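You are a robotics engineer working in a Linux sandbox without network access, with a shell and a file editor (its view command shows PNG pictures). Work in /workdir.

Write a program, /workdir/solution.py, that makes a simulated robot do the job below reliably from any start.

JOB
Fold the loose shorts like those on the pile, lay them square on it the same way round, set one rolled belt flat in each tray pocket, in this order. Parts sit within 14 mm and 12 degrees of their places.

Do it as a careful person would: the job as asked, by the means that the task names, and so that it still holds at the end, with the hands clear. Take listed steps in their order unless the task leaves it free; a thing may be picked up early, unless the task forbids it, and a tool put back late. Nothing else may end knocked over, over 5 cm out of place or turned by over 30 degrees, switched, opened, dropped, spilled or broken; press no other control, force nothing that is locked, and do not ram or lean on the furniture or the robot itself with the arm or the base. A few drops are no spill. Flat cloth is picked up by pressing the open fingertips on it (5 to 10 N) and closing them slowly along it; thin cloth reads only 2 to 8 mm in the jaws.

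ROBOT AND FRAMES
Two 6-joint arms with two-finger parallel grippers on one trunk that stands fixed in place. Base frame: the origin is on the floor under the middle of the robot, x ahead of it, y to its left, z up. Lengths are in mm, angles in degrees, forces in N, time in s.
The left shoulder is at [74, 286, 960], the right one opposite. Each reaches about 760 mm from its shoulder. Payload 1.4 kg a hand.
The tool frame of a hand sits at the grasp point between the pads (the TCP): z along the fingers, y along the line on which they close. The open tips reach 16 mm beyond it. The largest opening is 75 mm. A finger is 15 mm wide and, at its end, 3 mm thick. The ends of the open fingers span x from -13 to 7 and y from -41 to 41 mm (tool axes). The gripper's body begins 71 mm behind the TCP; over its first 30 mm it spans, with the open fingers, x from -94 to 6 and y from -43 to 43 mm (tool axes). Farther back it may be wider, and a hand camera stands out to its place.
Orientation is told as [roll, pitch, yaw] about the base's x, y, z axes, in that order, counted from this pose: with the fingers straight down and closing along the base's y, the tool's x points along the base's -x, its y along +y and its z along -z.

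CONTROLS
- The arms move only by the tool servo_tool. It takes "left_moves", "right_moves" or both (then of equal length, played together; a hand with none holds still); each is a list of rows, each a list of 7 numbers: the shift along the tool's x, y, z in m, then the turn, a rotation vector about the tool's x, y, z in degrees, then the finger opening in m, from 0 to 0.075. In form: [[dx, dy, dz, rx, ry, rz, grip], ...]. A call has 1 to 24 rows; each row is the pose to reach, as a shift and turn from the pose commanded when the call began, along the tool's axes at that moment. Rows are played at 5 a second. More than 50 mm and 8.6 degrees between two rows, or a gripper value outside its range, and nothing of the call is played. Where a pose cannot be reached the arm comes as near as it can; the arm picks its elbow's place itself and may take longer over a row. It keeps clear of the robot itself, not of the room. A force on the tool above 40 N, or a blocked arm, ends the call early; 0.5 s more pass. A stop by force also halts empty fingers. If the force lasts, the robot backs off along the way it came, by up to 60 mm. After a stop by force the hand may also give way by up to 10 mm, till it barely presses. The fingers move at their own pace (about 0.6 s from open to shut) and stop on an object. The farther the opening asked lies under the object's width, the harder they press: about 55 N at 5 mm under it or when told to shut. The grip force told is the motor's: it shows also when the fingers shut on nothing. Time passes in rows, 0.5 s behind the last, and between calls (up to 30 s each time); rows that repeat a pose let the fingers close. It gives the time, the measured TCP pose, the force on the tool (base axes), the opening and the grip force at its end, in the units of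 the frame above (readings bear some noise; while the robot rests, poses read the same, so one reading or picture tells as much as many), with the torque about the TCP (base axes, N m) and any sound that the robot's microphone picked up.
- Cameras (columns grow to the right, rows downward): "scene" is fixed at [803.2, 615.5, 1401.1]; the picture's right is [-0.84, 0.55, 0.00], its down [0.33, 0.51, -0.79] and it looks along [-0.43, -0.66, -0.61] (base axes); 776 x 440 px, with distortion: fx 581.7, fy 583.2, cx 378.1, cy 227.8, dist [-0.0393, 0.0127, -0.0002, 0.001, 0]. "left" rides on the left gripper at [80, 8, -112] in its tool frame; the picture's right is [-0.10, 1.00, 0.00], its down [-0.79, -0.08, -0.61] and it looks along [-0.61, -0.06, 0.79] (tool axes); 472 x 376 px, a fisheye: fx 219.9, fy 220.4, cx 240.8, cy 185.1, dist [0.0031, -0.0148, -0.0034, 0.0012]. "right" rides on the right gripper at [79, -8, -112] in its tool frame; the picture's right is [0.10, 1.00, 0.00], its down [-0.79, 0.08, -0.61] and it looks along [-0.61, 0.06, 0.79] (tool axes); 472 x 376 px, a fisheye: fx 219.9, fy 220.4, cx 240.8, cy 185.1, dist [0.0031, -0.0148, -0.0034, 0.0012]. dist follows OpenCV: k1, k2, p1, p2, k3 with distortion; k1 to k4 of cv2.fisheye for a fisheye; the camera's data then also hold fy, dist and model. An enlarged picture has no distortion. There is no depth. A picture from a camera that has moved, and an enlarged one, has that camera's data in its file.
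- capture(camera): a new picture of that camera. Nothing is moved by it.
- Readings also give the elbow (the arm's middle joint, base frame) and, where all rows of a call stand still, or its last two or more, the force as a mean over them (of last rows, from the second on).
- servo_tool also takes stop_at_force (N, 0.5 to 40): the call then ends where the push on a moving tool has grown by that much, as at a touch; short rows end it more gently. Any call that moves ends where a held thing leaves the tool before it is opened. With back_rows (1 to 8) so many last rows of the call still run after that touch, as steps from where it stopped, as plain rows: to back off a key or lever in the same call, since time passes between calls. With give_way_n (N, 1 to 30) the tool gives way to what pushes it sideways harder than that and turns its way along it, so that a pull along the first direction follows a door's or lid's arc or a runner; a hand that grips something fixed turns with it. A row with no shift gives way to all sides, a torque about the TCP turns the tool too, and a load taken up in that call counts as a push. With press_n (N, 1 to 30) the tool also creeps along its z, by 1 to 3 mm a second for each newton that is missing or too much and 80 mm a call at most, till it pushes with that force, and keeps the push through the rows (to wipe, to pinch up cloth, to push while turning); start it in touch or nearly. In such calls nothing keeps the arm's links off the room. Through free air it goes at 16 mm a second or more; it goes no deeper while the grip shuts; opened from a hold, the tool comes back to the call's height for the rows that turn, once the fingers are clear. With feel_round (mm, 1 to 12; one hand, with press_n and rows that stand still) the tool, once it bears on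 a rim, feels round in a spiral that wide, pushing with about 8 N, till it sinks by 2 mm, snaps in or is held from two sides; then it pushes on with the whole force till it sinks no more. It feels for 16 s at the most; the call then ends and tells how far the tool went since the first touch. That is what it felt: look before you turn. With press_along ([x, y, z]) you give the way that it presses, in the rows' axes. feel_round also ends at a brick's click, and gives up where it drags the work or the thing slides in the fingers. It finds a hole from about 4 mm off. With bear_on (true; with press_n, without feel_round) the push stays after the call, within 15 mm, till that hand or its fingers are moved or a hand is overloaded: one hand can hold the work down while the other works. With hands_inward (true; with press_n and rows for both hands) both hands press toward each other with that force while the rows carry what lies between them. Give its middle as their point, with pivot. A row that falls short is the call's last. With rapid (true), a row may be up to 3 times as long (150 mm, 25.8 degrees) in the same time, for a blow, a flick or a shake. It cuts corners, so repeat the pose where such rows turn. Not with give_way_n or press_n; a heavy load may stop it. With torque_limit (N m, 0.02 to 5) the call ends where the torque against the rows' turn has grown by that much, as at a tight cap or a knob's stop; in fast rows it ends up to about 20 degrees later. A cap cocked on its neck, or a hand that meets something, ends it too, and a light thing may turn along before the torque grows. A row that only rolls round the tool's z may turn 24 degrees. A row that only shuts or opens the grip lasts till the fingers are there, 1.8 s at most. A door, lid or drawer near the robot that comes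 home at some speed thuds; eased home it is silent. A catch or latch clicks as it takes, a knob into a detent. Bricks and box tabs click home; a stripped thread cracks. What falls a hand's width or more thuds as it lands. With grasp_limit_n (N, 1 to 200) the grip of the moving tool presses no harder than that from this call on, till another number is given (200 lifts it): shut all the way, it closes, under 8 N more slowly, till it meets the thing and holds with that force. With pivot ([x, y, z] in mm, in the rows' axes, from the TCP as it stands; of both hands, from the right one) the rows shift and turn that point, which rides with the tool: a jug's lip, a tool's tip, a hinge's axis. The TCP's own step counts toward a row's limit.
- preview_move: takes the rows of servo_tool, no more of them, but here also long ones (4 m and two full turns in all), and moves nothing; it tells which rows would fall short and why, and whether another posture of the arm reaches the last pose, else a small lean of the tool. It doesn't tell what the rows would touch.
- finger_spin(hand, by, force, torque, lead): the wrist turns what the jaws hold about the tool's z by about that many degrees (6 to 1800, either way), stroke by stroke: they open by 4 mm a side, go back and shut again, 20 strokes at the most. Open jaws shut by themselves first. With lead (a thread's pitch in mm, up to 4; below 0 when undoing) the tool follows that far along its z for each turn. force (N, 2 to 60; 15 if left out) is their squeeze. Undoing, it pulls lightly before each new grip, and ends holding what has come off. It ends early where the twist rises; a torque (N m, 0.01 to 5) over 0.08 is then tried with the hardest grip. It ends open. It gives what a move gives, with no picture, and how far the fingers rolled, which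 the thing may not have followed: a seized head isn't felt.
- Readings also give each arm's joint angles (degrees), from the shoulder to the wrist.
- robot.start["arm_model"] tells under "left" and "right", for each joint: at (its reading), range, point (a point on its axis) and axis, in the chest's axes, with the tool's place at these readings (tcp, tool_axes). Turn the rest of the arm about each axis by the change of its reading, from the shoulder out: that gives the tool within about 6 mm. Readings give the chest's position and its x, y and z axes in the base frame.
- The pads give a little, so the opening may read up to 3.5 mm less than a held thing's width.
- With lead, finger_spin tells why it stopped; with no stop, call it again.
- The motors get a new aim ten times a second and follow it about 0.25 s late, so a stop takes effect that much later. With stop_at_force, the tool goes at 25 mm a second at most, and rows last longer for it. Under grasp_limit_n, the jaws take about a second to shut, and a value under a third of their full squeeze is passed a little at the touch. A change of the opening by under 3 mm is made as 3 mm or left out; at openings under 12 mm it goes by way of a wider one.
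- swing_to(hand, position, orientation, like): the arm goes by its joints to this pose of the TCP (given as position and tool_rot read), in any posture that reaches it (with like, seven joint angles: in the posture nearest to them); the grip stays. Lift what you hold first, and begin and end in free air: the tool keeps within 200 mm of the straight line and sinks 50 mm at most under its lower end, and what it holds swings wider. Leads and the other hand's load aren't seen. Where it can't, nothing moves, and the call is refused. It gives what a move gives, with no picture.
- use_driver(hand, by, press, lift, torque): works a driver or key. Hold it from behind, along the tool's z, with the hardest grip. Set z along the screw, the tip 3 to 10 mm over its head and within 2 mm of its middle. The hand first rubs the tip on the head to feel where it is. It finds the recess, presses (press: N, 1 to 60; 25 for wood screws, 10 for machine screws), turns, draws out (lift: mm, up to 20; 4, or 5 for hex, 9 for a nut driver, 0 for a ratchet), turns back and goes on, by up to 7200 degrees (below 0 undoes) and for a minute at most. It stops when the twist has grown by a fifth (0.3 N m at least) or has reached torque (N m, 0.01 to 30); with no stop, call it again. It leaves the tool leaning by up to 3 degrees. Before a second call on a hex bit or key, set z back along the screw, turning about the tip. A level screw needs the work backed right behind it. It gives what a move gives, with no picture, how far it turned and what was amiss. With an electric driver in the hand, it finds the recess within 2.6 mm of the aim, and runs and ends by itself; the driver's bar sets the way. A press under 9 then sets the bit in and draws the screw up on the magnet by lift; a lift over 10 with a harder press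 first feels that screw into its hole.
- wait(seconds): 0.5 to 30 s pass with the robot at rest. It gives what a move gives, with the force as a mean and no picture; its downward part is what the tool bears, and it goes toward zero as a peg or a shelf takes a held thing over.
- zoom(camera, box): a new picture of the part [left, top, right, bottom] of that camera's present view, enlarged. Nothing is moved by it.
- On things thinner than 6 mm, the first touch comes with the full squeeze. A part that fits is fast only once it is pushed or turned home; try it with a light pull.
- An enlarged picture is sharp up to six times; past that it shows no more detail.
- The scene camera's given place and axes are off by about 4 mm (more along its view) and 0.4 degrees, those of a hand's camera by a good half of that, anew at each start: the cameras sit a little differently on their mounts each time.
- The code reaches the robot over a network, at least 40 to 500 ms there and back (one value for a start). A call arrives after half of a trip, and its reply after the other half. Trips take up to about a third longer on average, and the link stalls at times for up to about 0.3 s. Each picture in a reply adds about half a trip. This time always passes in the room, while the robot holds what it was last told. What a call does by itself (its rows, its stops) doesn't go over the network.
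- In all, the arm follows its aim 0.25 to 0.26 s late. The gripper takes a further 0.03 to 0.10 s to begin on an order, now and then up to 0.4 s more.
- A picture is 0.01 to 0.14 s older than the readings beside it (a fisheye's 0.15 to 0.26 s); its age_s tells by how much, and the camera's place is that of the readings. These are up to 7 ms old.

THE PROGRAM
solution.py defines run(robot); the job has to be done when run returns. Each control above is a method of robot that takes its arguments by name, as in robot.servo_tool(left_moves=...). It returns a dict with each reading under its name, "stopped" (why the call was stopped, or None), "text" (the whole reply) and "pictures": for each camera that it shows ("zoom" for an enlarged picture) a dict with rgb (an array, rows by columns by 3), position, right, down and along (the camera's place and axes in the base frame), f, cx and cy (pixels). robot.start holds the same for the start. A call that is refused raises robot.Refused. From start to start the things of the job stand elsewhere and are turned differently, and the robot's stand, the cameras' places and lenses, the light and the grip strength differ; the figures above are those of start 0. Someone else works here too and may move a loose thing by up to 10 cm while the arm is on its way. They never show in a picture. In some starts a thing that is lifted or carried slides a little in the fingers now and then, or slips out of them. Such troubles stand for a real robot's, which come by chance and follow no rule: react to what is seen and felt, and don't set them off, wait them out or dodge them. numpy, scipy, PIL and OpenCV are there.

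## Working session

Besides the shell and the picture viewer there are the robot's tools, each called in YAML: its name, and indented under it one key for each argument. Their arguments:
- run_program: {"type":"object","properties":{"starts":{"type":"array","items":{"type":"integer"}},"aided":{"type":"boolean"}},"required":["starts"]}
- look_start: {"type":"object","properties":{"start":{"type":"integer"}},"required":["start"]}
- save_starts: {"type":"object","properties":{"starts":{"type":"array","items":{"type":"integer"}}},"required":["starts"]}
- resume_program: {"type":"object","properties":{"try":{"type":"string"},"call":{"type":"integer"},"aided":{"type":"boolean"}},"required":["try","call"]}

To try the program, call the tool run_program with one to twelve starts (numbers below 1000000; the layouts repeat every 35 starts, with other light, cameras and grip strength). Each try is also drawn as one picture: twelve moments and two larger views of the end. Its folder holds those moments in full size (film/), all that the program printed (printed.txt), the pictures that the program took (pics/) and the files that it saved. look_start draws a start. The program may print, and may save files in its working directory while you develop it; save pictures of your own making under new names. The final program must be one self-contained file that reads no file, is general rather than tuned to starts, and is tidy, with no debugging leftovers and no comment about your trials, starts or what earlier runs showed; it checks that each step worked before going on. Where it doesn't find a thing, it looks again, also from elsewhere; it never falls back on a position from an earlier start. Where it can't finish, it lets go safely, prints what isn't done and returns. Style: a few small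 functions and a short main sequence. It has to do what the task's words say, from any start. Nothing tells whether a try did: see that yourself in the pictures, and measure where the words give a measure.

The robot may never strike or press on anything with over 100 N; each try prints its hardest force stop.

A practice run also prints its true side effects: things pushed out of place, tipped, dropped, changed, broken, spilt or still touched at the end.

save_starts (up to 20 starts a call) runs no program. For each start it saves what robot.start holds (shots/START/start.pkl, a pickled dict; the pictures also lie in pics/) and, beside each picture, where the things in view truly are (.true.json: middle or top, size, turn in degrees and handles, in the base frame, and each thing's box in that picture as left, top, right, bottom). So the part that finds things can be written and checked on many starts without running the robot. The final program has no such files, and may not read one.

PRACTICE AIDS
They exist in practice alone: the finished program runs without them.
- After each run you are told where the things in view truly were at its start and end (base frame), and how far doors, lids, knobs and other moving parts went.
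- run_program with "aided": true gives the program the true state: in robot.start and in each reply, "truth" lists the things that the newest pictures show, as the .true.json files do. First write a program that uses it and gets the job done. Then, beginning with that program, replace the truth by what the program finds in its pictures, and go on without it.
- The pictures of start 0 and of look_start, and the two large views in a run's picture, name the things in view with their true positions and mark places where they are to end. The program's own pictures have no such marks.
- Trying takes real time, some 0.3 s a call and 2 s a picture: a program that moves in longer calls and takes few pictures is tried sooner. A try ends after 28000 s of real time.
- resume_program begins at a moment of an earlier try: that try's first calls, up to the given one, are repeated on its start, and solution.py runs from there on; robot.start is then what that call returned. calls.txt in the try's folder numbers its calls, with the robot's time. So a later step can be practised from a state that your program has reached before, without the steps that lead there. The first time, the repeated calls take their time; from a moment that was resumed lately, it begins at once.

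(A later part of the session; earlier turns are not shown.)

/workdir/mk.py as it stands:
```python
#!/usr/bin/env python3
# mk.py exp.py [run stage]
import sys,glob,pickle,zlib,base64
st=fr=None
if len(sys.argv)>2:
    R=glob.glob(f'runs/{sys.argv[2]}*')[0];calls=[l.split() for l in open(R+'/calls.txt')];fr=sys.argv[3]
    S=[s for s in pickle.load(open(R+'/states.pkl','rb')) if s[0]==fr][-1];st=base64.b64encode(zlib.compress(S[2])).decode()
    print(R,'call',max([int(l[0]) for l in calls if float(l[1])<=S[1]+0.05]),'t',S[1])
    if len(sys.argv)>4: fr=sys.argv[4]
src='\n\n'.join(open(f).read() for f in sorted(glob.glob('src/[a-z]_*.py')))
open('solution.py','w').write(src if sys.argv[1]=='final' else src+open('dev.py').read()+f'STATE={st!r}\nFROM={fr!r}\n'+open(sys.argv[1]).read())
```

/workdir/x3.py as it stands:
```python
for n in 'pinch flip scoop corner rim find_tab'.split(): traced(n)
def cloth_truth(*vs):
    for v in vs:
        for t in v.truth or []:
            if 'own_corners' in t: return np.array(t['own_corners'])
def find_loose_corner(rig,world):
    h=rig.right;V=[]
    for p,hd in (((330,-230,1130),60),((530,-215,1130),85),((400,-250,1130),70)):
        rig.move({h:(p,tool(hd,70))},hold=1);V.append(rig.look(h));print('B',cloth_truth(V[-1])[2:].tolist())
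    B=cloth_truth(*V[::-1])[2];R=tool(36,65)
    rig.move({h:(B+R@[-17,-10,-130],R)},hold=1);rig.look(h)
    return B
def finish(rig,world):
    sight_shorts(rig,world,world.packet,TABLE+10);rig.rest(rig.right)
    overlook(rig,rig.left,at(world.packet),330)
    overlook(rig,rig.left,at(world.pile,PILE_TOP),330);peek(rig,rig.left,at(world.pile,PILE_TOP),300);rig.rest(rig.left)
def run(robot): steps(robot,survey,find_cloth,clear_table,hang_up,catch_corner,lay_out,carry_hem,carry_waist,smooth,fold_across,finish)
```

View /workdir/v/a.png

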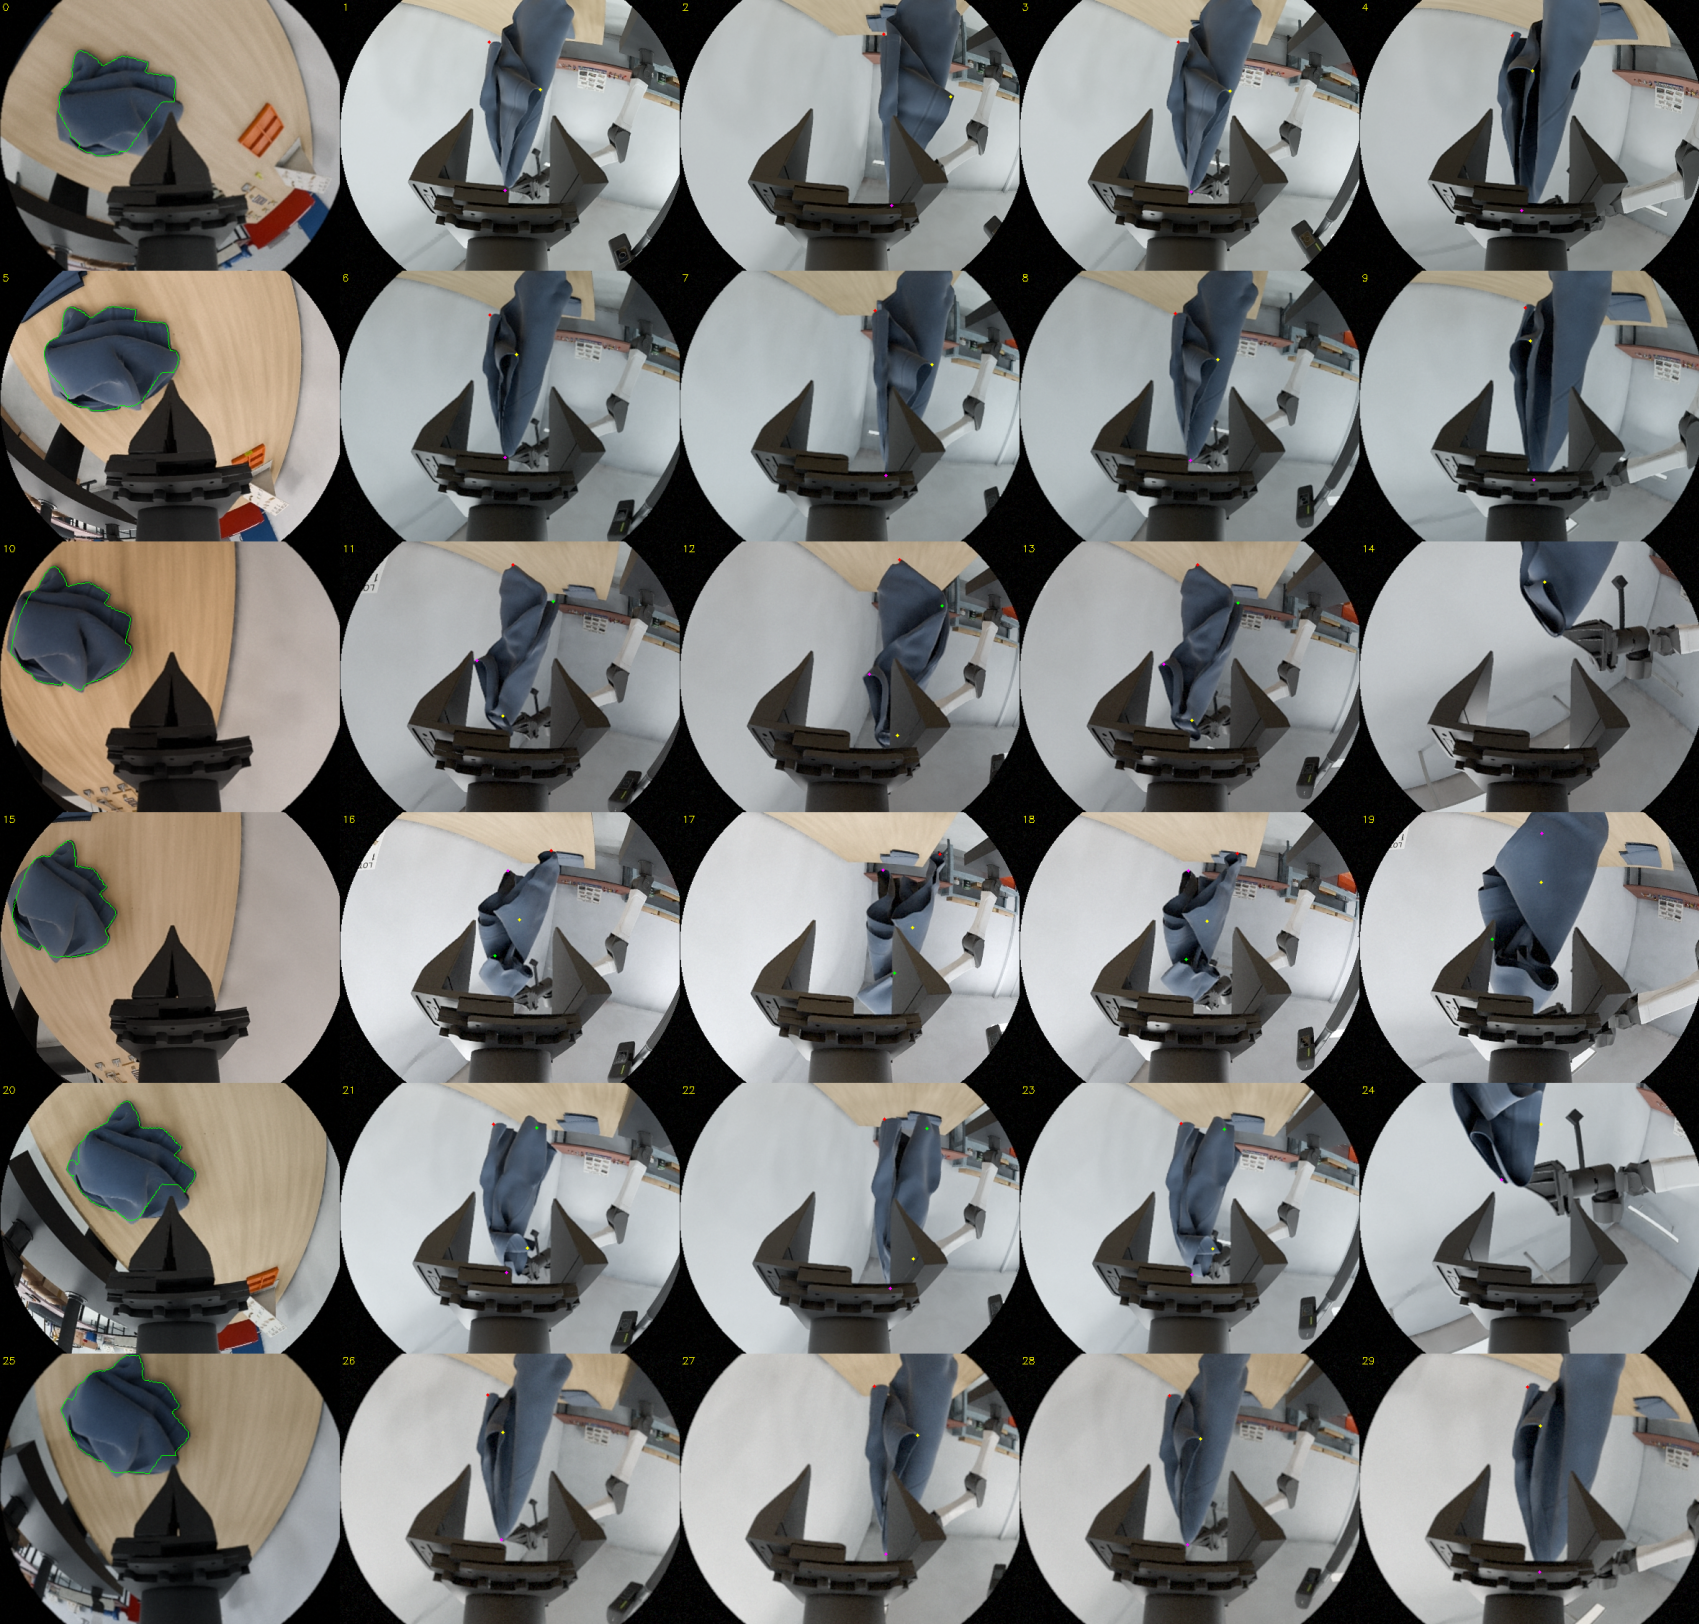

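```bash
cd /workdir; ls; wc -l src/*.py dev.py x3.py mk.py; cat src/a_core.py
```

```text
__pycache__
an1.py
an2.py
an3.py
an4.py
an5.py
cam.py
design.py
dev.py
e1.py
e10.py
e11.py
e12.py
e13.py
e14.py
e15.py
e16.py
e17.py
e18.py
e19.py
e2.py
e20.py
e21.py
e22.py
e23.py
e24.py
e25.py
e26.py
e27.py
e28.py
e29.py
e3.py
e30.py
e31.py
e32.py
e33.py
e34.py
e35.py
e36.py
e37.py
e38.py
e39.py
e4.py
e40.py
e5.py
e6.py
e7.py
e8.py
e9.py
kin.py
lay.py
lib0.py
lib1.py
mk.py
mk.sh
mkposes.py
mont.py
off.py
or.py
or2.py
pics
reach.py
runs
sh.sh
shots
solution.py
src
start0
t1.py
t10.py
t11.py
t12.py
t13.py
t14.py
t15.py
t16.py
t17.py
t18.py
t19.py
t2.py
t20.py
t3.py
t4.py
t5.py
t6.py
t7.py
t8.py
t9.py
tr.py
tv.py
v
vw.py
x1.py
x2.py
x3.py
  383 src/a_core.py
  206 src/b_things.py
  364 src/c_parts.py
  274 src/d_cloth.py
   52 dev.py
   17 x3.py
   11 mk.py
 1307 total
"""Fold the shorts, lay them on the pile, then set one belt in each tray pocket.

Lengths are in mm, angles in degrees and forces in N, all in the base frame.
"""
from itertools import product

import cv2
import numpy as np
from scipy.optimize import least_squares, linear_sum_assignment
from scipy.spatial.transform import Rotation

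TABLE = 740.0
UP = np.array([0.0, 0.0, 1.0])
DOWN = np.diag([-1.0, 1.0, -1.0])
TIP = 16.0  # from the TCP to the fingertips


class Trouble(Exception):
    """A step that could not be done."""


# ---------------------------------------------------------------- geometry

def turn(axis, angle):
    return Rotation.from_euler(axis, angle, degrees=True).as_matrix()


def spin(vector):
    return Rotation.from_rotvec(vector, degrees=True).as_matrix()


def twist(matrix):
    return Rotation.from_matrix(matrix).as_rotvec(degrees=True)


def frame(position, rotation):
    return np.vstack([np.c_[rotation, position], [0, 0, 0, 1]])


def way(heading):
    """The level unit vector of a heading."""
    return np.array([np.cos(np.radians(heading)), np.sin(np.radians(heading)), 0.0])


def heading_of(vector):
    return np.degrees(np.arctan2(vector[1], vector[0]))


def wrap(angle, period=360):
    return (angle + period / 2) % period - period / 2


def at(point, z=TABLE):
    return np.array([point[0], point[1], z], float)


def apart(a, b):
    return np.hypot(a[0] - b[0], a[1] - b[1])


def tool(heading, tilt, roll=0):
    """Fingers down, then tilted forward along the heading and rolled."""
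    return turn('z', heading) @ turn('y', -tilt) @ DOWN @ turn('z', roll)


def tips_at(point, rotation):
    """The pose that puts the lowest edge of the shut fingertips at the point."""
    return point - TIP * rotation[:, 2] + 3 * abs(rotation[2, 0]) * UP, rotation


# ---------------------------------------------------------------- arms

class Arm:
    """Kinematics of one arm, with the errors of its readings."""
    STIFFNESS = np.radians([80, 80, 80, 10, 10, 10])  # N m per degree
    MARGINS = np.array([[3, 3, 25, 4, 8, 3], [-3, -3, -6, -4, -8, -3]]).T

    def __init__(self, model, chest):
        used = [i for i, (low, high) in enumerate(model['range']) if high > low]
        self.used, self.zero = used, np.array(model['at'])[used]
        self.limits = np.array(model['range'])[used] + self.MARGINS
        self.points = np.array(model['point'])[used] + chest
        self.axes = np.array(model['axis'])[used]
        self.axes /= np.linalg.norm(self.axes, axis=1)[:, None]
        self.screws = np.zeros((6, 4, 4))
        self.screws[:, :3, :3] = np.cross(np.eye(3), self.axes[:, None])
        self.screws[:, :3, 3] = np.cross(self.points, self.axes)
        self.tool = frame(np.add(model['tcp'], chest), spin(twist(np.transpose(model['tool_axes']))))
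        self.base = self.points[0]
        self.errors = np.zeros(15)  # joint offsets, joint sag per N m, shift of the whole arm

    def forward(self, q):
        """Tool frame, joint axes and points on them, for one or many postures."""
        a = np.radians(q - self.zero)[..., None, None]
        links = np.eye(4) + np.sin(a) * self.screws + (1 - np.cos(a)) * (self.screws @ self.screws)
        for i in range(1, 6):
            links[..., i, :, :] = links[..., i - 1, :, :] @ links[..., i, :, :]
        axes = (links[..., :3, :3] @ self.axes[..., None])[..., 0]
        points = (links[..., :3, :3] @ self.points[..., None])[..., 0] + links[..., :3, 3]
        return links[..., 5, :, :] @ self.tool, axes, points

    def weight_torques(self, q):
        pose, axes, points = self.forward(q)
        joints = np.moveaxis(points, -2, 0)
        masses = [(2, (joints[1] + joints[2]) / 2, 1.3), (3, (joints[2] + joints[3]) / 2, 1.0),
                  (4, joints[4], 0.45), (6, (pose @ [6, 0, -110, 1])[..., :3], 0.86)]
        return sum((np.arange(6) < carriers) * -9.81e-3 * kg
                   * np.cross(axes, middle[..., None, :] - points)[..., 2]
                   for carriers, middle, kg in masses)

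    def play(self, q):
        """How far the joints truly lie from their readings."""
        return self.errors[:6] + self.errors[6:12] * self.weight_torques(q)

    def correction(self, q):
        """The transform from poses as read to true poses."""
        change = self.forward(q + self.play(q))[0] @ np.linalg.inv(self.forward(q)[0])
        return frame(self.errors[12:], np.eye(3)) @ change

    def solve(self, position, rotation, q):
        """True joint angles at the position, turned as near to the rotation as the limits allow."""
        low, high = (self.limits + self.play(q)[:, None]).T
        q, position = np.clip(q, low, high), position - self.errors[12:]
        for _ in range(60):
            pose, axes, points = self.forward(q)
            miss = np.r_[position - pose[:3, 3], 25 * np.radians(twist(rotation @ pose[:3, :3].T))]
            jacobian = np.r_[np.cross(axes, pose[:3, 3] - points).T, 25 * axes.T]
            free = np.ones(6, bool)
            for _ in range(3):
                part = jacobian * free
                step = np.degrees(np.linalg.solve(part.T @ part + 20 * np.eye(6), part.T @ miss))
                free &= ~((q <= low) & (step < 0) | (q >= high) & (step > 0))
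            q, before = np.clip(q + step / max(1, abs(step).max() / 10), low, high), q
            if abs(q - before).max() < 0.05:
                break
        return q

    def command(self, q, push):
        """The pose to order so that the arm stands at q and pushes down with that force."""
        pose, axes, points = self.forward(q)
        lever = (pose @ [0, 0, TIP, 1])[:3] - points
        bend = -push * np.cross(axes, lever)[:, 2] / 1000 / self.STIFFNESS
        return self.forward(q - self.play(q) + bend)[0]

    def bearing(self, point):
        return heading_of(point[:2] - self.base[:2])

    def radius(self, point):
        return apart(point, self.base)

    def posture(self, position, rotation):
        facing = self.bearing(position) * self.axes[0, 2]
        return self.solve(position, rotation, np.array([facing, 30, 70, 40, 90, 0]))

    def shortfall(self, position, rotation):
        """How far a pose is out of reach, in mm plus degrees."""
        pose = self.forward(self.posture(position, rotation))[0]
        return (np.linalg.norm(pose[:3, 3] + self.errors[12:] - position)
                + np.linalg.norm(twist(rotation @ pose[:3, :3].T)))

    def tilt_for(self, point, least=10):
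        """The outward tilt of the fingers that reaches a point on the table."""
        return max(least, np.interp(self.radius(point), [330, 450, 510, 570, 630, 690, 730], [-20, 0, 12, 25, 38, 52, 62]))


class Hand(Arm):
    """An arm with what it has been told."""

    def __init__(self, name, start):
        super().__init__(start['arm_model'][name], np.array(start['chest position']))
        self.name, self.side = name, 1 if name == 'left' else -1
        self.trim, self.load, self.grip = np.zeros(3), 0.0, 75.0
        self.read(start)
        self.restart()

    def read(self, reply):
        self.q = np.array(reply[self.name + '_joint angles'])[self.used]
        rotation = turn('xyz', reply[self.name + '_tool_rot']) @ DOWN
        self.reading = frame(reply[self.name + '_position'], rotation)
        self.width = reply[self.name + '_gripper_width']

    def pose(self):
        pose = self.correction(self.q) @ self.reading
        return pose[:3, 3], pose[:3, :3]

    def restart(self):
        """Plan on from where the hand stands."""
        self.goal, self.push, self.trim = self.pose(), 0.0, np.zeros(3)
        self.ordered = self.forward(self.q)[0]

    def rows(self, path):
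        """servo_tool rows for a list of (position, rotation, opening, push)."""
        q, start, rows = self.q, self.ordered, []
        for position, rotation, grip, push in path:
            q = self.solve(position + self.trim, rotation, q)
            step = np.linalg.inv(self.ordered) @ self.command(q, push)
            shift, roll = step[:3, 3], twist(step[:3, :3])
            share = 1 / max(1, np.linalg.norm(shift) / 49.5, np.linalg.norm(roll) / 8.5)
            self.ordered = self.ordered @ frame(shift * share, spin(roll * share))
            row = np.linalg.inv(start) @ self.ordered
            rows.append([*(row[:3, 3] / 1000).tolist(), *twist(row[:3, :3]).tolist(), float(grip) / 1000])
            self.goal, self.grip, self.push = (position, rotation), grip, push
        return rows


def between(a, b, share):
    """A path point part of the way from a to b."""
    rotation = a[1] @ spin(twist(a[1].T @ b[1]) * share)
    return (a[0] + (b[0] - a[0]) * share, rotation, *(np.add(a[2:], np.subtract(b[2:], a[2:]) * share)))


def waypoints(hand, targets, push):
    """Targets are (position, rotation[, opening]); None keeps the value before."""
    points = [(*hand.goal, hand.grip, hand.push)]
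    for target in targets if isinstance(targets, list) else [targets]:
        given = (*target, None)[:3]
        points.append((*(old if new is None else np.asarray(new, float)
                         for old, new in zip(points[-1], given)), push - hand.load))
    return points


class Rig:
    """The robot: two hands and three cameras."""

    def __init__(self, robot):
        self.robot = robot
        self.left, self.right = self.hands = Hand('left', robot.start), Hand('right', robot.start)
        self.mounts = {name: np.zeros(6) for name in ('left', 'right', 'scene')}
        self.scores, self.wood = np.zeros(48), {}

    def call(self, control, **arguments):
        reply = getattr(self.robot, control)(**arguments)
        for hand in self.hands:
            if hand.name + '_position' in reply:
                hand.read(reply)
        return reply

    def move(self, targets, step=44, rows=1, hold=0, push=0, load=None):
        """Take each hand through its targets, in step. Tells whether all rows were played."""
        for hand in targets:
            hand.load = hand.load if load is None else load
        points = [waypoints(hand, targets[hand], push) for hand in targets]
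        path = []
        for start, end in zip(zip(*points), list(zip(*points))[1:]):
            count = max(max(np.linalg.norm(b[0] - a[0]) / step, np.linalg.norm(twist(a[1].T @ b[1])) / 7.8)
                        for a, b in zip(start, end))
            count = max(rows, int(np.ceil(count)))
            path += [[between(a, b, (i + 1) / count) for a, b in zip(start, end)] for i in range(count)]
        path += path[-1:] * hold
        for first in range(0, len(path), 24):
            part = zip(targets, zip(*path[first:first + 24]))
            reply = self.call('servo_tool', **{hand.name + '_moves': hand.rows(own) for hand, own in part})
            if reply['stopped'] or any('out of reach' in key for key in reply):
                for hand in targets:
                    hand.restart()
                return False
        return True

    def settle(self, *hands, within=2.0):
        """Order away what the soft joints leave between the hands and their goals."""
        for _ in range(3):
            misses = [hand.goal[0] - hand.pose()[0] for hand in hands]
            if np.linalg.norm(misses, axis=1).max() < within:
                return
            for hand, miss in zip(hands, misses):
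                hand.trim = np.clip(hand.trim + 0.8 * miss, -40, 40)
            self.move({hand: (None, None) for hand in hands}, rows=2)

    def swing(self, hand, q):
        """Go to true joint angles by the joints, which also renews the ordered pose."""
        pose = hand.command(q, 0)
        like = np.zeros(7)
        like[hand.used] = q
        angles = Rotation.from_matrix(pose[:3, :3] @ DOWN).as_euler('xyz', degrees=True)
        try:
            reply = self.call('swing_to', hand=hand.name, position=pose[:3, 3].tolist(),
                              orientation=angles.tolist(), like=like.tolist())
        except self.robot.Refused:
            return False
        hand.restart()
        if not reply['stopped']:
            goal = hand.forward(q)[0]
            hand.ordered, hand.goal = pose, (goal[:3, 3] + hand.errors[12:], goal[:3, :3])
        return not reply['stopped']

    def rest(self, *hands):
        """Lift the hands and swing them aside, out of each other's way."""
        rises = {hand: (at(hand.goal[0], max(hand.goal[0][2], 930)), None) for hand in hands}
        self.move(rises, load=0)
        for hand in hands:
            heading = 45 if hand is self.left else -25
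            pose = at(hand.base + 330 * way(heading), 1080), tool(heading, 25)
            if not self.swing(hand, hand.posture(*pose)):
                self.move({hand: pose})

    def look(self, hand=None, box=None):
        """A picture from a hand's camera, or from the scene camera; enlarged if a box is given."""
        name = hand.name if hand else 'scene'
        self.call('wait', seconds=0.5)
        reply = self.call('zoom', camera=name, box=box) if box else self.call('capture', camera=name)
        view = View(self, hand, reply['pictures']['zoom' if box else name])
        if name not in self.wood:
            self.wood[name] = view.wood_colour()
        return view


# ---------------------------------------------------------------- pictures

class View:
    """A picture with its camera's corrected place."""

    def __init__(self, rig, hand, picture):
        self.rig, self.hand, self.name = rig, hand, hand.name if hand else 'scene'
        self.rgb, self.dist = picture['rgb'], picture.get('dist')
        self.fisheye = picture.get('model') == 'fisheye'
        self.focus = np.array([picture['f'], picture.get('fy', picture['f'])])
        self.centre = np.array([picture['cx'], picture['cy']])
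        self.told = frame(picture['position'], np.transpose([picture[key] for key in ('right', 'down', 'along')]))
        self.q, self.opening = (hand.q, hand.width) if hand else (None, None)
        self.correct()

    def correct(self):
        mount = self.rig.mounts[self.name]
        pose = self.told @ frame(mount[3:], spin(mount[:3]))
        if self.hand:
            pose = self.hand.correction(self.q) @ pose
        self.eye, self.axes = pose[:3, 3], pose[:3, :3]

    def bend(self, radius):
        """The lens's radial factor."""
        k = np.zeros(4) if self.dist is None else self.dist
        terms = k if self.fisheye else k[:2]
        return 1 + sum(term * radius ** (2 * i + 2) for i, term in enumerate(terms))

    def pixels(self, points):
        local = (np.asarray(points, float) - self.eye) @ self.axes
        side = np.hypot(local[..., 0], local[..., 1]) + 1e-9
        radius = np.arctan2(side, local[..., 2])
        radius = np.minimum(radius, 1.4) if self.fisheye else np.tan(np.minimum(radius, 1.1))
        return local[..., :2] * (radius * self.bend(radius) / side)[..., None] * self.focus + self.centre

    def rays(self, pixels):
        flat = (np.asarray(pixels, float) - self.centre) / self.focus
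        radius = seen = np.hypot(flat[..., 0], flat[..., 1]) + 1e-9
        for _ in range(6):
            radius = seen / self.bend(radius)
        angle = radius if self.fisheye else np.arctan(radius)
        local = np.concatenate([flat * (np.sin(angle) / seen)[..., None], np.cos(angle)[..., None]], -1)
        return local @ self.axes.T

    def on_plane(self, pixels, z=TABLE):
        rays = self.rays(pixels)
        return self.eye + rays * ((z - self.eye[2]) / np.minimum(rays[..., 2:], -0.05))

    def clear(self, pixels):
        """Which pixels lie in the picture and beside the camera's own gripper."""
        u, v = pixels[..., 0], pixels[..., 1]
        height, width = self.rgb.shape[:2]
        inside = (u > 2) & (v > 2) & (u < width - 3) & (v < height - 3)
        if not self.fisheye:
            return inside
        across = abs(u - self.centre[0] + 3 - self.hand.side * 0.1 * (v - 160))
        gap = 0.8 * self.opening
        finger = (v > 142) & (across < gap + np.minimum(16 + 0.8 * (v - 148), 118 - 0.6 * gap))
        opening = (v < 255) & (across < gap - 18)
        return inside & (np.hypot(u - self.centre[0], v - self.centre[1]) < 228) & (~finger | opening)

    def logs(self):
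        return np.log(cv2.GaussianBlur(self.rgb.astype(np.float32), (0, 0), 0.6) + 4)

    def wood_colour(self):
        """The colour of the bare table: the brighter part of what is seen in front of the robot."""
        x, y = np.meshgrid(np.arange(330, 800, 8.0), np.arange(-300, 600, 8.0))
        pixels = self.pixels(np.dstack([x, y, 0 * x + TABLE]))
        u, v = pixels[self.clear(pixels)].astype(int).T
        colours = self.logs()[v, u]
        light = colours.mean(1)
        return np.median(colours[light > np.percentile(light, 85) - 0.25], axis=0)

    def colours(self):
        """Lightness, redness and yellowness, each as a log ratio to the bare table."""
        red, green, blue = np.moveaxis(self.logs() - self.rig.wood[self.name], 2, 0)
        return (red + green + blue) / 3, red - green, green - blue
```

```bash
cd /workdir; cat src/b_things.py
```

```text
# ---------------------------------------------------------------- belts and tray in pictures

BELT_TOP = TABLE + 36
TRAY_BOX = np.array([[x, y, z] for x in (-75, 75) for y in (-75, 75) for z in (TABLE, TABLE + 22)])
COMPASS = np.array([way(a)[:2] for a in range(0, 360, 10)])


class Grid:
    """A map of part of the table: rows run along x, columns along y."""

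    def __init__(self, x_range, y_range, cell):
        self.origin, self.cell = np.array([x_range[0], y_range[0]], float), cell
        self.x, self.y = np.meshgrid(np.arange(*x_range, cell), np.arange(*y_range, cell), indexing='ij')

    def sample(self, view, z):
        """The view's colours on a level plane, and where it sees that plane."""
        pixels = view.pixels(np.dstack([self.x, self.y, 0 * self.x + z])).astype(np.float32)
        maps = [cv2.remap(plane.astype(np.float32), pixels, None, cv2.INTER_LINEAR) for plane in view.colours()]
        steep = np.hypot(self.x - view.eye[0], self.y - view.eye[1]) < 2.6 * (view.eye[2] - z)
        return (*maps, view.clear(pixels) & steep)

    def points(self, cells):
        """Table coordinates of (column, row) cells."""
        return np.asarray(cells, float)[..., ::-1] * self.cell + self.origin

    def cells(self, points):
        return np.round((np.asarray(points)[..., :2] - self.origin) / self.cell)[..., ::-1].astype(np.int32)

    def fill(self, polygon):
        return cv2.fillPoly(np.zeros(self.x.shape, np.uint8), [self.cells(polygon)], 1) > 0

    def clearance(self, free):
        return cv2.distanceTransform(np.pad(free, 1).astype(np.uint8), cv2.DIST_L2, 5)[1:-1, 1:-1] * self.cell


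BENCH = Grid((100, 1000), (-900, 1200), 2.0)


def outlines(mask, least=0):
    found = cv2.findContours(mask.astype(np.uint8), cv2.RETR_EXTERNAL, cv2.CHAIN_APPROX_NONE)[0]
    return [contour[:, 0] for contour in found if cv2.contourArea(contour) >= least]


def disc(radius):
    x, y = np.ogrid[-int(radius):int(radius) + 1, -int(radius):int(radius) + 1]
    return (np.hypot(x, y) <= radius + 0.3).astype(np.uint8)


def closed(mask, radius):
    return cv2.morphologyEx(mask.astype(np.uint8), cv2.MORPH_CLOSE, disc(radius)) > 0


def opened(mask, radius):
    return cv2.morphologyEx(mask.astype(np.uint8), cv2.MORPH_OPEN, disc(radius)) > 0


def ring_mean(plane, inner, outer):
    x, y = np.ogrid[-outer:outer + 1, -outer:outer + 1]
    ring = ((np.hypot(x, y) >= inner) & (np.hypot(x, y) <= outer)).astype(np.float32)
    return cv2.filter2D(plane.astype(np.float32), -1, ring / ring.sum())


def find_belts(view, top=BELT_TOP):
    """The tops of the belts that lie flat: olive rings round a dark hole."""
    light, red, yellow, seen = BENCH.sample(view, top)
    olive = (red < -0.07) & (yellow - red > 0.04) & (light < -0.15) & seen
    hole = ring_mean(light, 6, 10) - ring_mean(light, 0, 3)
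    share = ring_mean(olive, 5, 10)
    scores = np.where((share > 0.8) & (ring_mean(olive, 17, 19) < 0.5) & (hole > 0.15), hole + 4 * share, 0)
    tops = []
    while scores.max() > 0:
        peak = np.unravel_index(scores.argmax(), scores.shape)
        near = tuple(slice(max(0, i - 4), i + 5) for i in peak)
        weights = np.maximum(hole[near] - hole[near].max() / 2, 0)
        tops.append(at([np.average(grid[near], weights=weights) for grid in (BENCH.x, BENCH.y)], top))
        scores[np.hypot(BENCH.x - tops[-1][0], BENCH.y - tops[-1][1]) < 45] = 0
    return tops


def fit_tray(view, outline):
    """Middle and heading of a tray whose silhouette is the outline, or None."""
    level = TRAY_BOX[:, 2].mean()
    seen = view.on_plane(outline, level)[:, :2]
    middle, size, angle = cv2.minAreaRect(seen.astype(np.float32))
    if min(size) < 110 or max(size) > 280:
        return None

    def misses(x):
        rays = TRAY_BOX @ turn('z', x[2]).T * [x[3], x[3], 1] + at(x, 0) - view.eye
        cast = view.eye + rays * (level - view.eye[2]) / rays[:, 2:]
        hidden = (cast[:, :2] @ COMPASS.T).max(0) - (seen @ COMPASS.T).max(0)
        return np.r_[np.where(hidden > 0, 2 * np.log1p(abs(hidden) / 2), hidden), 60 * (x[3] - 1)]

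    fit = least_squares(misses, [*middle, angle, 1], x_scale=[1, 1, 1, 0.01], loss='soft_l1', max_nfev=25)
    good = abs(fit.x[3] - 1) < 0.18 and np.percentile(abs(fit.fun), 70) < 3.5
    return (at(fit.x, level), fit.x[2]) if good and 100 < fit.x[0] < 950 else None


def find_trays(view):
    """The tray as [(middle, heading)] if the picture shows it whole."""
    _, red, yellow = view.colours()
    hulls = [cv2.convexHull(outline)[:, 0] for outline in outlines(closed((red > 0.2) & (yellow > -0.05), 2), 200)]
    fits = [fit_tray(view, hull) for hull in hulls if view.clear(hull).all() and view.rays(hull)[:, 2].max() < -0.3]
    return [fit for fit in fits if fit]


def gather(points, radius):
    """Middles of the clusters of points, the fullest first."""
    points, middles = np.array(points).reshape(-1, 3), []
    while len(points):
        near = np.linalg.norm(points[:, None] - points, axis=2) < radius
        middles.append(np.median(points[near[near.sum(1).argmax()]], axis=0))
        points = points[np.linalg.norm(points - middles[-1], axis=1) > max(radius, 40)]
    return middles


# ---------------------------------------------------------------- calibration

POSTURES = [(-39, -20, 150, -8, 47, -86), (-16, -15, 99, 31, 84, -83), (22, 7, 122, -4, 96, -76),
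            (31, 3, 90, 72, 110, -47), (-8, 49, 44, 81, 82, -105), (-27, 29, 76, 79, 87, 7),
            (14, 47, 51, 54, 111, 38), (28, 0, 106, 54, 131, 75), (7, -2, 148, -28, 110, 100),
            (6, 2, 103, 70, 88, 86), (-41, 13, 78, 58, 42, 53)]
ARM_SPREAD = [0.6, 0.8, 0.8, 2.5, 2.5, 2.5, 0.001, 0.05, 0.05, 0.15, 0.3, 0.3, 2.5, 2, 2.5]
SPREADS = np.array(2 * ARM_SPREAD + 2 * [0.25, 0.25, 0.25, 2, 2, 2] + [0.3, 0.3, 0.3, 4, 4, 6])


def set_errors(rig, scores):
    """Share out the errors, given in units of their spreads. Straight ahead, an arm is read almost truly."""
    rig.scores, values = scores, scores * SPREADS
    for hand, own in zip(rig.hands, values[:30].reshape(2, 15)):
        ahead = np.array([0, 25, 75, 80, 90, 0])
        moved = hand.forward(ahead + own[:6])[0] - hand.forward(ahead)[0]
        hand.errors = np.r_[own[:12], own[12:] - moved[:3, 3]]
    rig.mounts = dict(zip(('left', 'right', 'scene'), values[30:].reshape(3, 6)))


def sightings(views, marks, gate):
    """(view, index of the mark, ray in the camera's axes) for each belt or tray seen near a mark."""
    for view, points in views:
        for point in points:
            index = np.linalg.norm(marks - point, axis=1).argmin()
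            if np.linalg.norm(marks[index] - point) < gate:
                ray = (point - view.eye) @ view.axes
                yield view, index, ray / np.linalg.norm(ray)


def robust_fit(misses, x, weights, scale):
    """Gauss-Newton on rows of misses, heeding outliers less; weights hold x near zero."""
    for _ in range(3):
        miss = misses(x)
        slopes = np.stack([(misses(x + 1e-3 * unit) - miss) / 1e-3 for unit in np.eye(len(x))], -1)
        step = np.zeros(len(x))
        for _ in range(15):
            trust = 1 / (1 + ((miss + slopes @ step) ** 2).sum(1) / scale ** 2)
            normal = np.einsum('n,nki,nkj->ij', trust, slopes, slopes, optimize=True) + np.diag(weights)
            step = -np.linalg.solve(normal, np.einsum('n,nki,nk->i', trust, slopes, miss) + weights * x)
        x = x + step
    return x


def adjust(rig, marks, seen, scale):
    """Fit the errors of the arms and cameras, and the marks, to the sightings."""
    groups = []
    for hand in (*rig.hands, None):
        own = [(view.told, view.q, index, ray) for view, index, ray in seen if view.hand is hand]
        groups += [(hand, *map(np.array, zip(*own)))] if own else []

    def misses(x):
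        set_errors(rig, x[:48])
        places, parts = marks + x[48:].reshape(-1, 2) @ np.eye(2, 3), []
        for hand, told, q, index, rays in groups:
            mount = rig.mounts[hand.name if hand else 'scene']
            poses = told @ frame(mount[3:], spin(mount[:3]))
            poses = hand.correction(q) @ poses if hand else poses
            local = ((places[index] - poses[:, :3, 3])[:, None] @ poses[:, :3, :3])[:, 0]
            parts.append((local / np.linalg.norm(local, axis=1)[:, None] - rays) / 0.003)
        return np.vstack(parts)

    loose = np.zeros(2 * len(marks))
    x = robust_fit(misses, np.r_[rig.scores, loose], np.r_[np.ones(48), loose + 1e-5], scale)
    set_errors(rig, x[:48])
    return marks + x[48:].reshape(-1, 2) @ np.eye(2, 3)


def fit_views(rig, views, passes):
    """Adjust in passes of (gate, scale); gives the belts' places."""
    for gate, scale in passes:
        belts = [find_belts(view) for view in views]
        trays = [[middle for middle, _ in find_trays(view)] for view in views]
        trusted = 1 if gate > 40 and len(belts[0]) >= 3 else len(views)
        marks = np.array(gather(sum(belts[:trusted], []), gate / 2)[:4] + gather(sum(trays, []), gate)[:1])
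        if len(marks) < 3:
            raise Trouble('the belts and the tray were not found')
        seen = list(sightings(zip(views, map(list.__add__, belts, trays)), marks, gate))
        marks = adjust(rig, marks, seen, scale)
        for view in views:
            view.correct()
    return [mark for mark in marks if mark[2] == BELT_TOP]


def tour(rig, hand, middle):
    """Pictures of the things from many postures of one arm."""
    facing = np.clip(hand.bearing(middle), -50, 50) * hand.axes[0, 2]
    views = [rig.look(hand) for posture in POSTURES if rig.swing(hand, np.add(posture, [facing, 0, 0, 0, 0, 0]))]
    rig.rest(hand)
    return views
```

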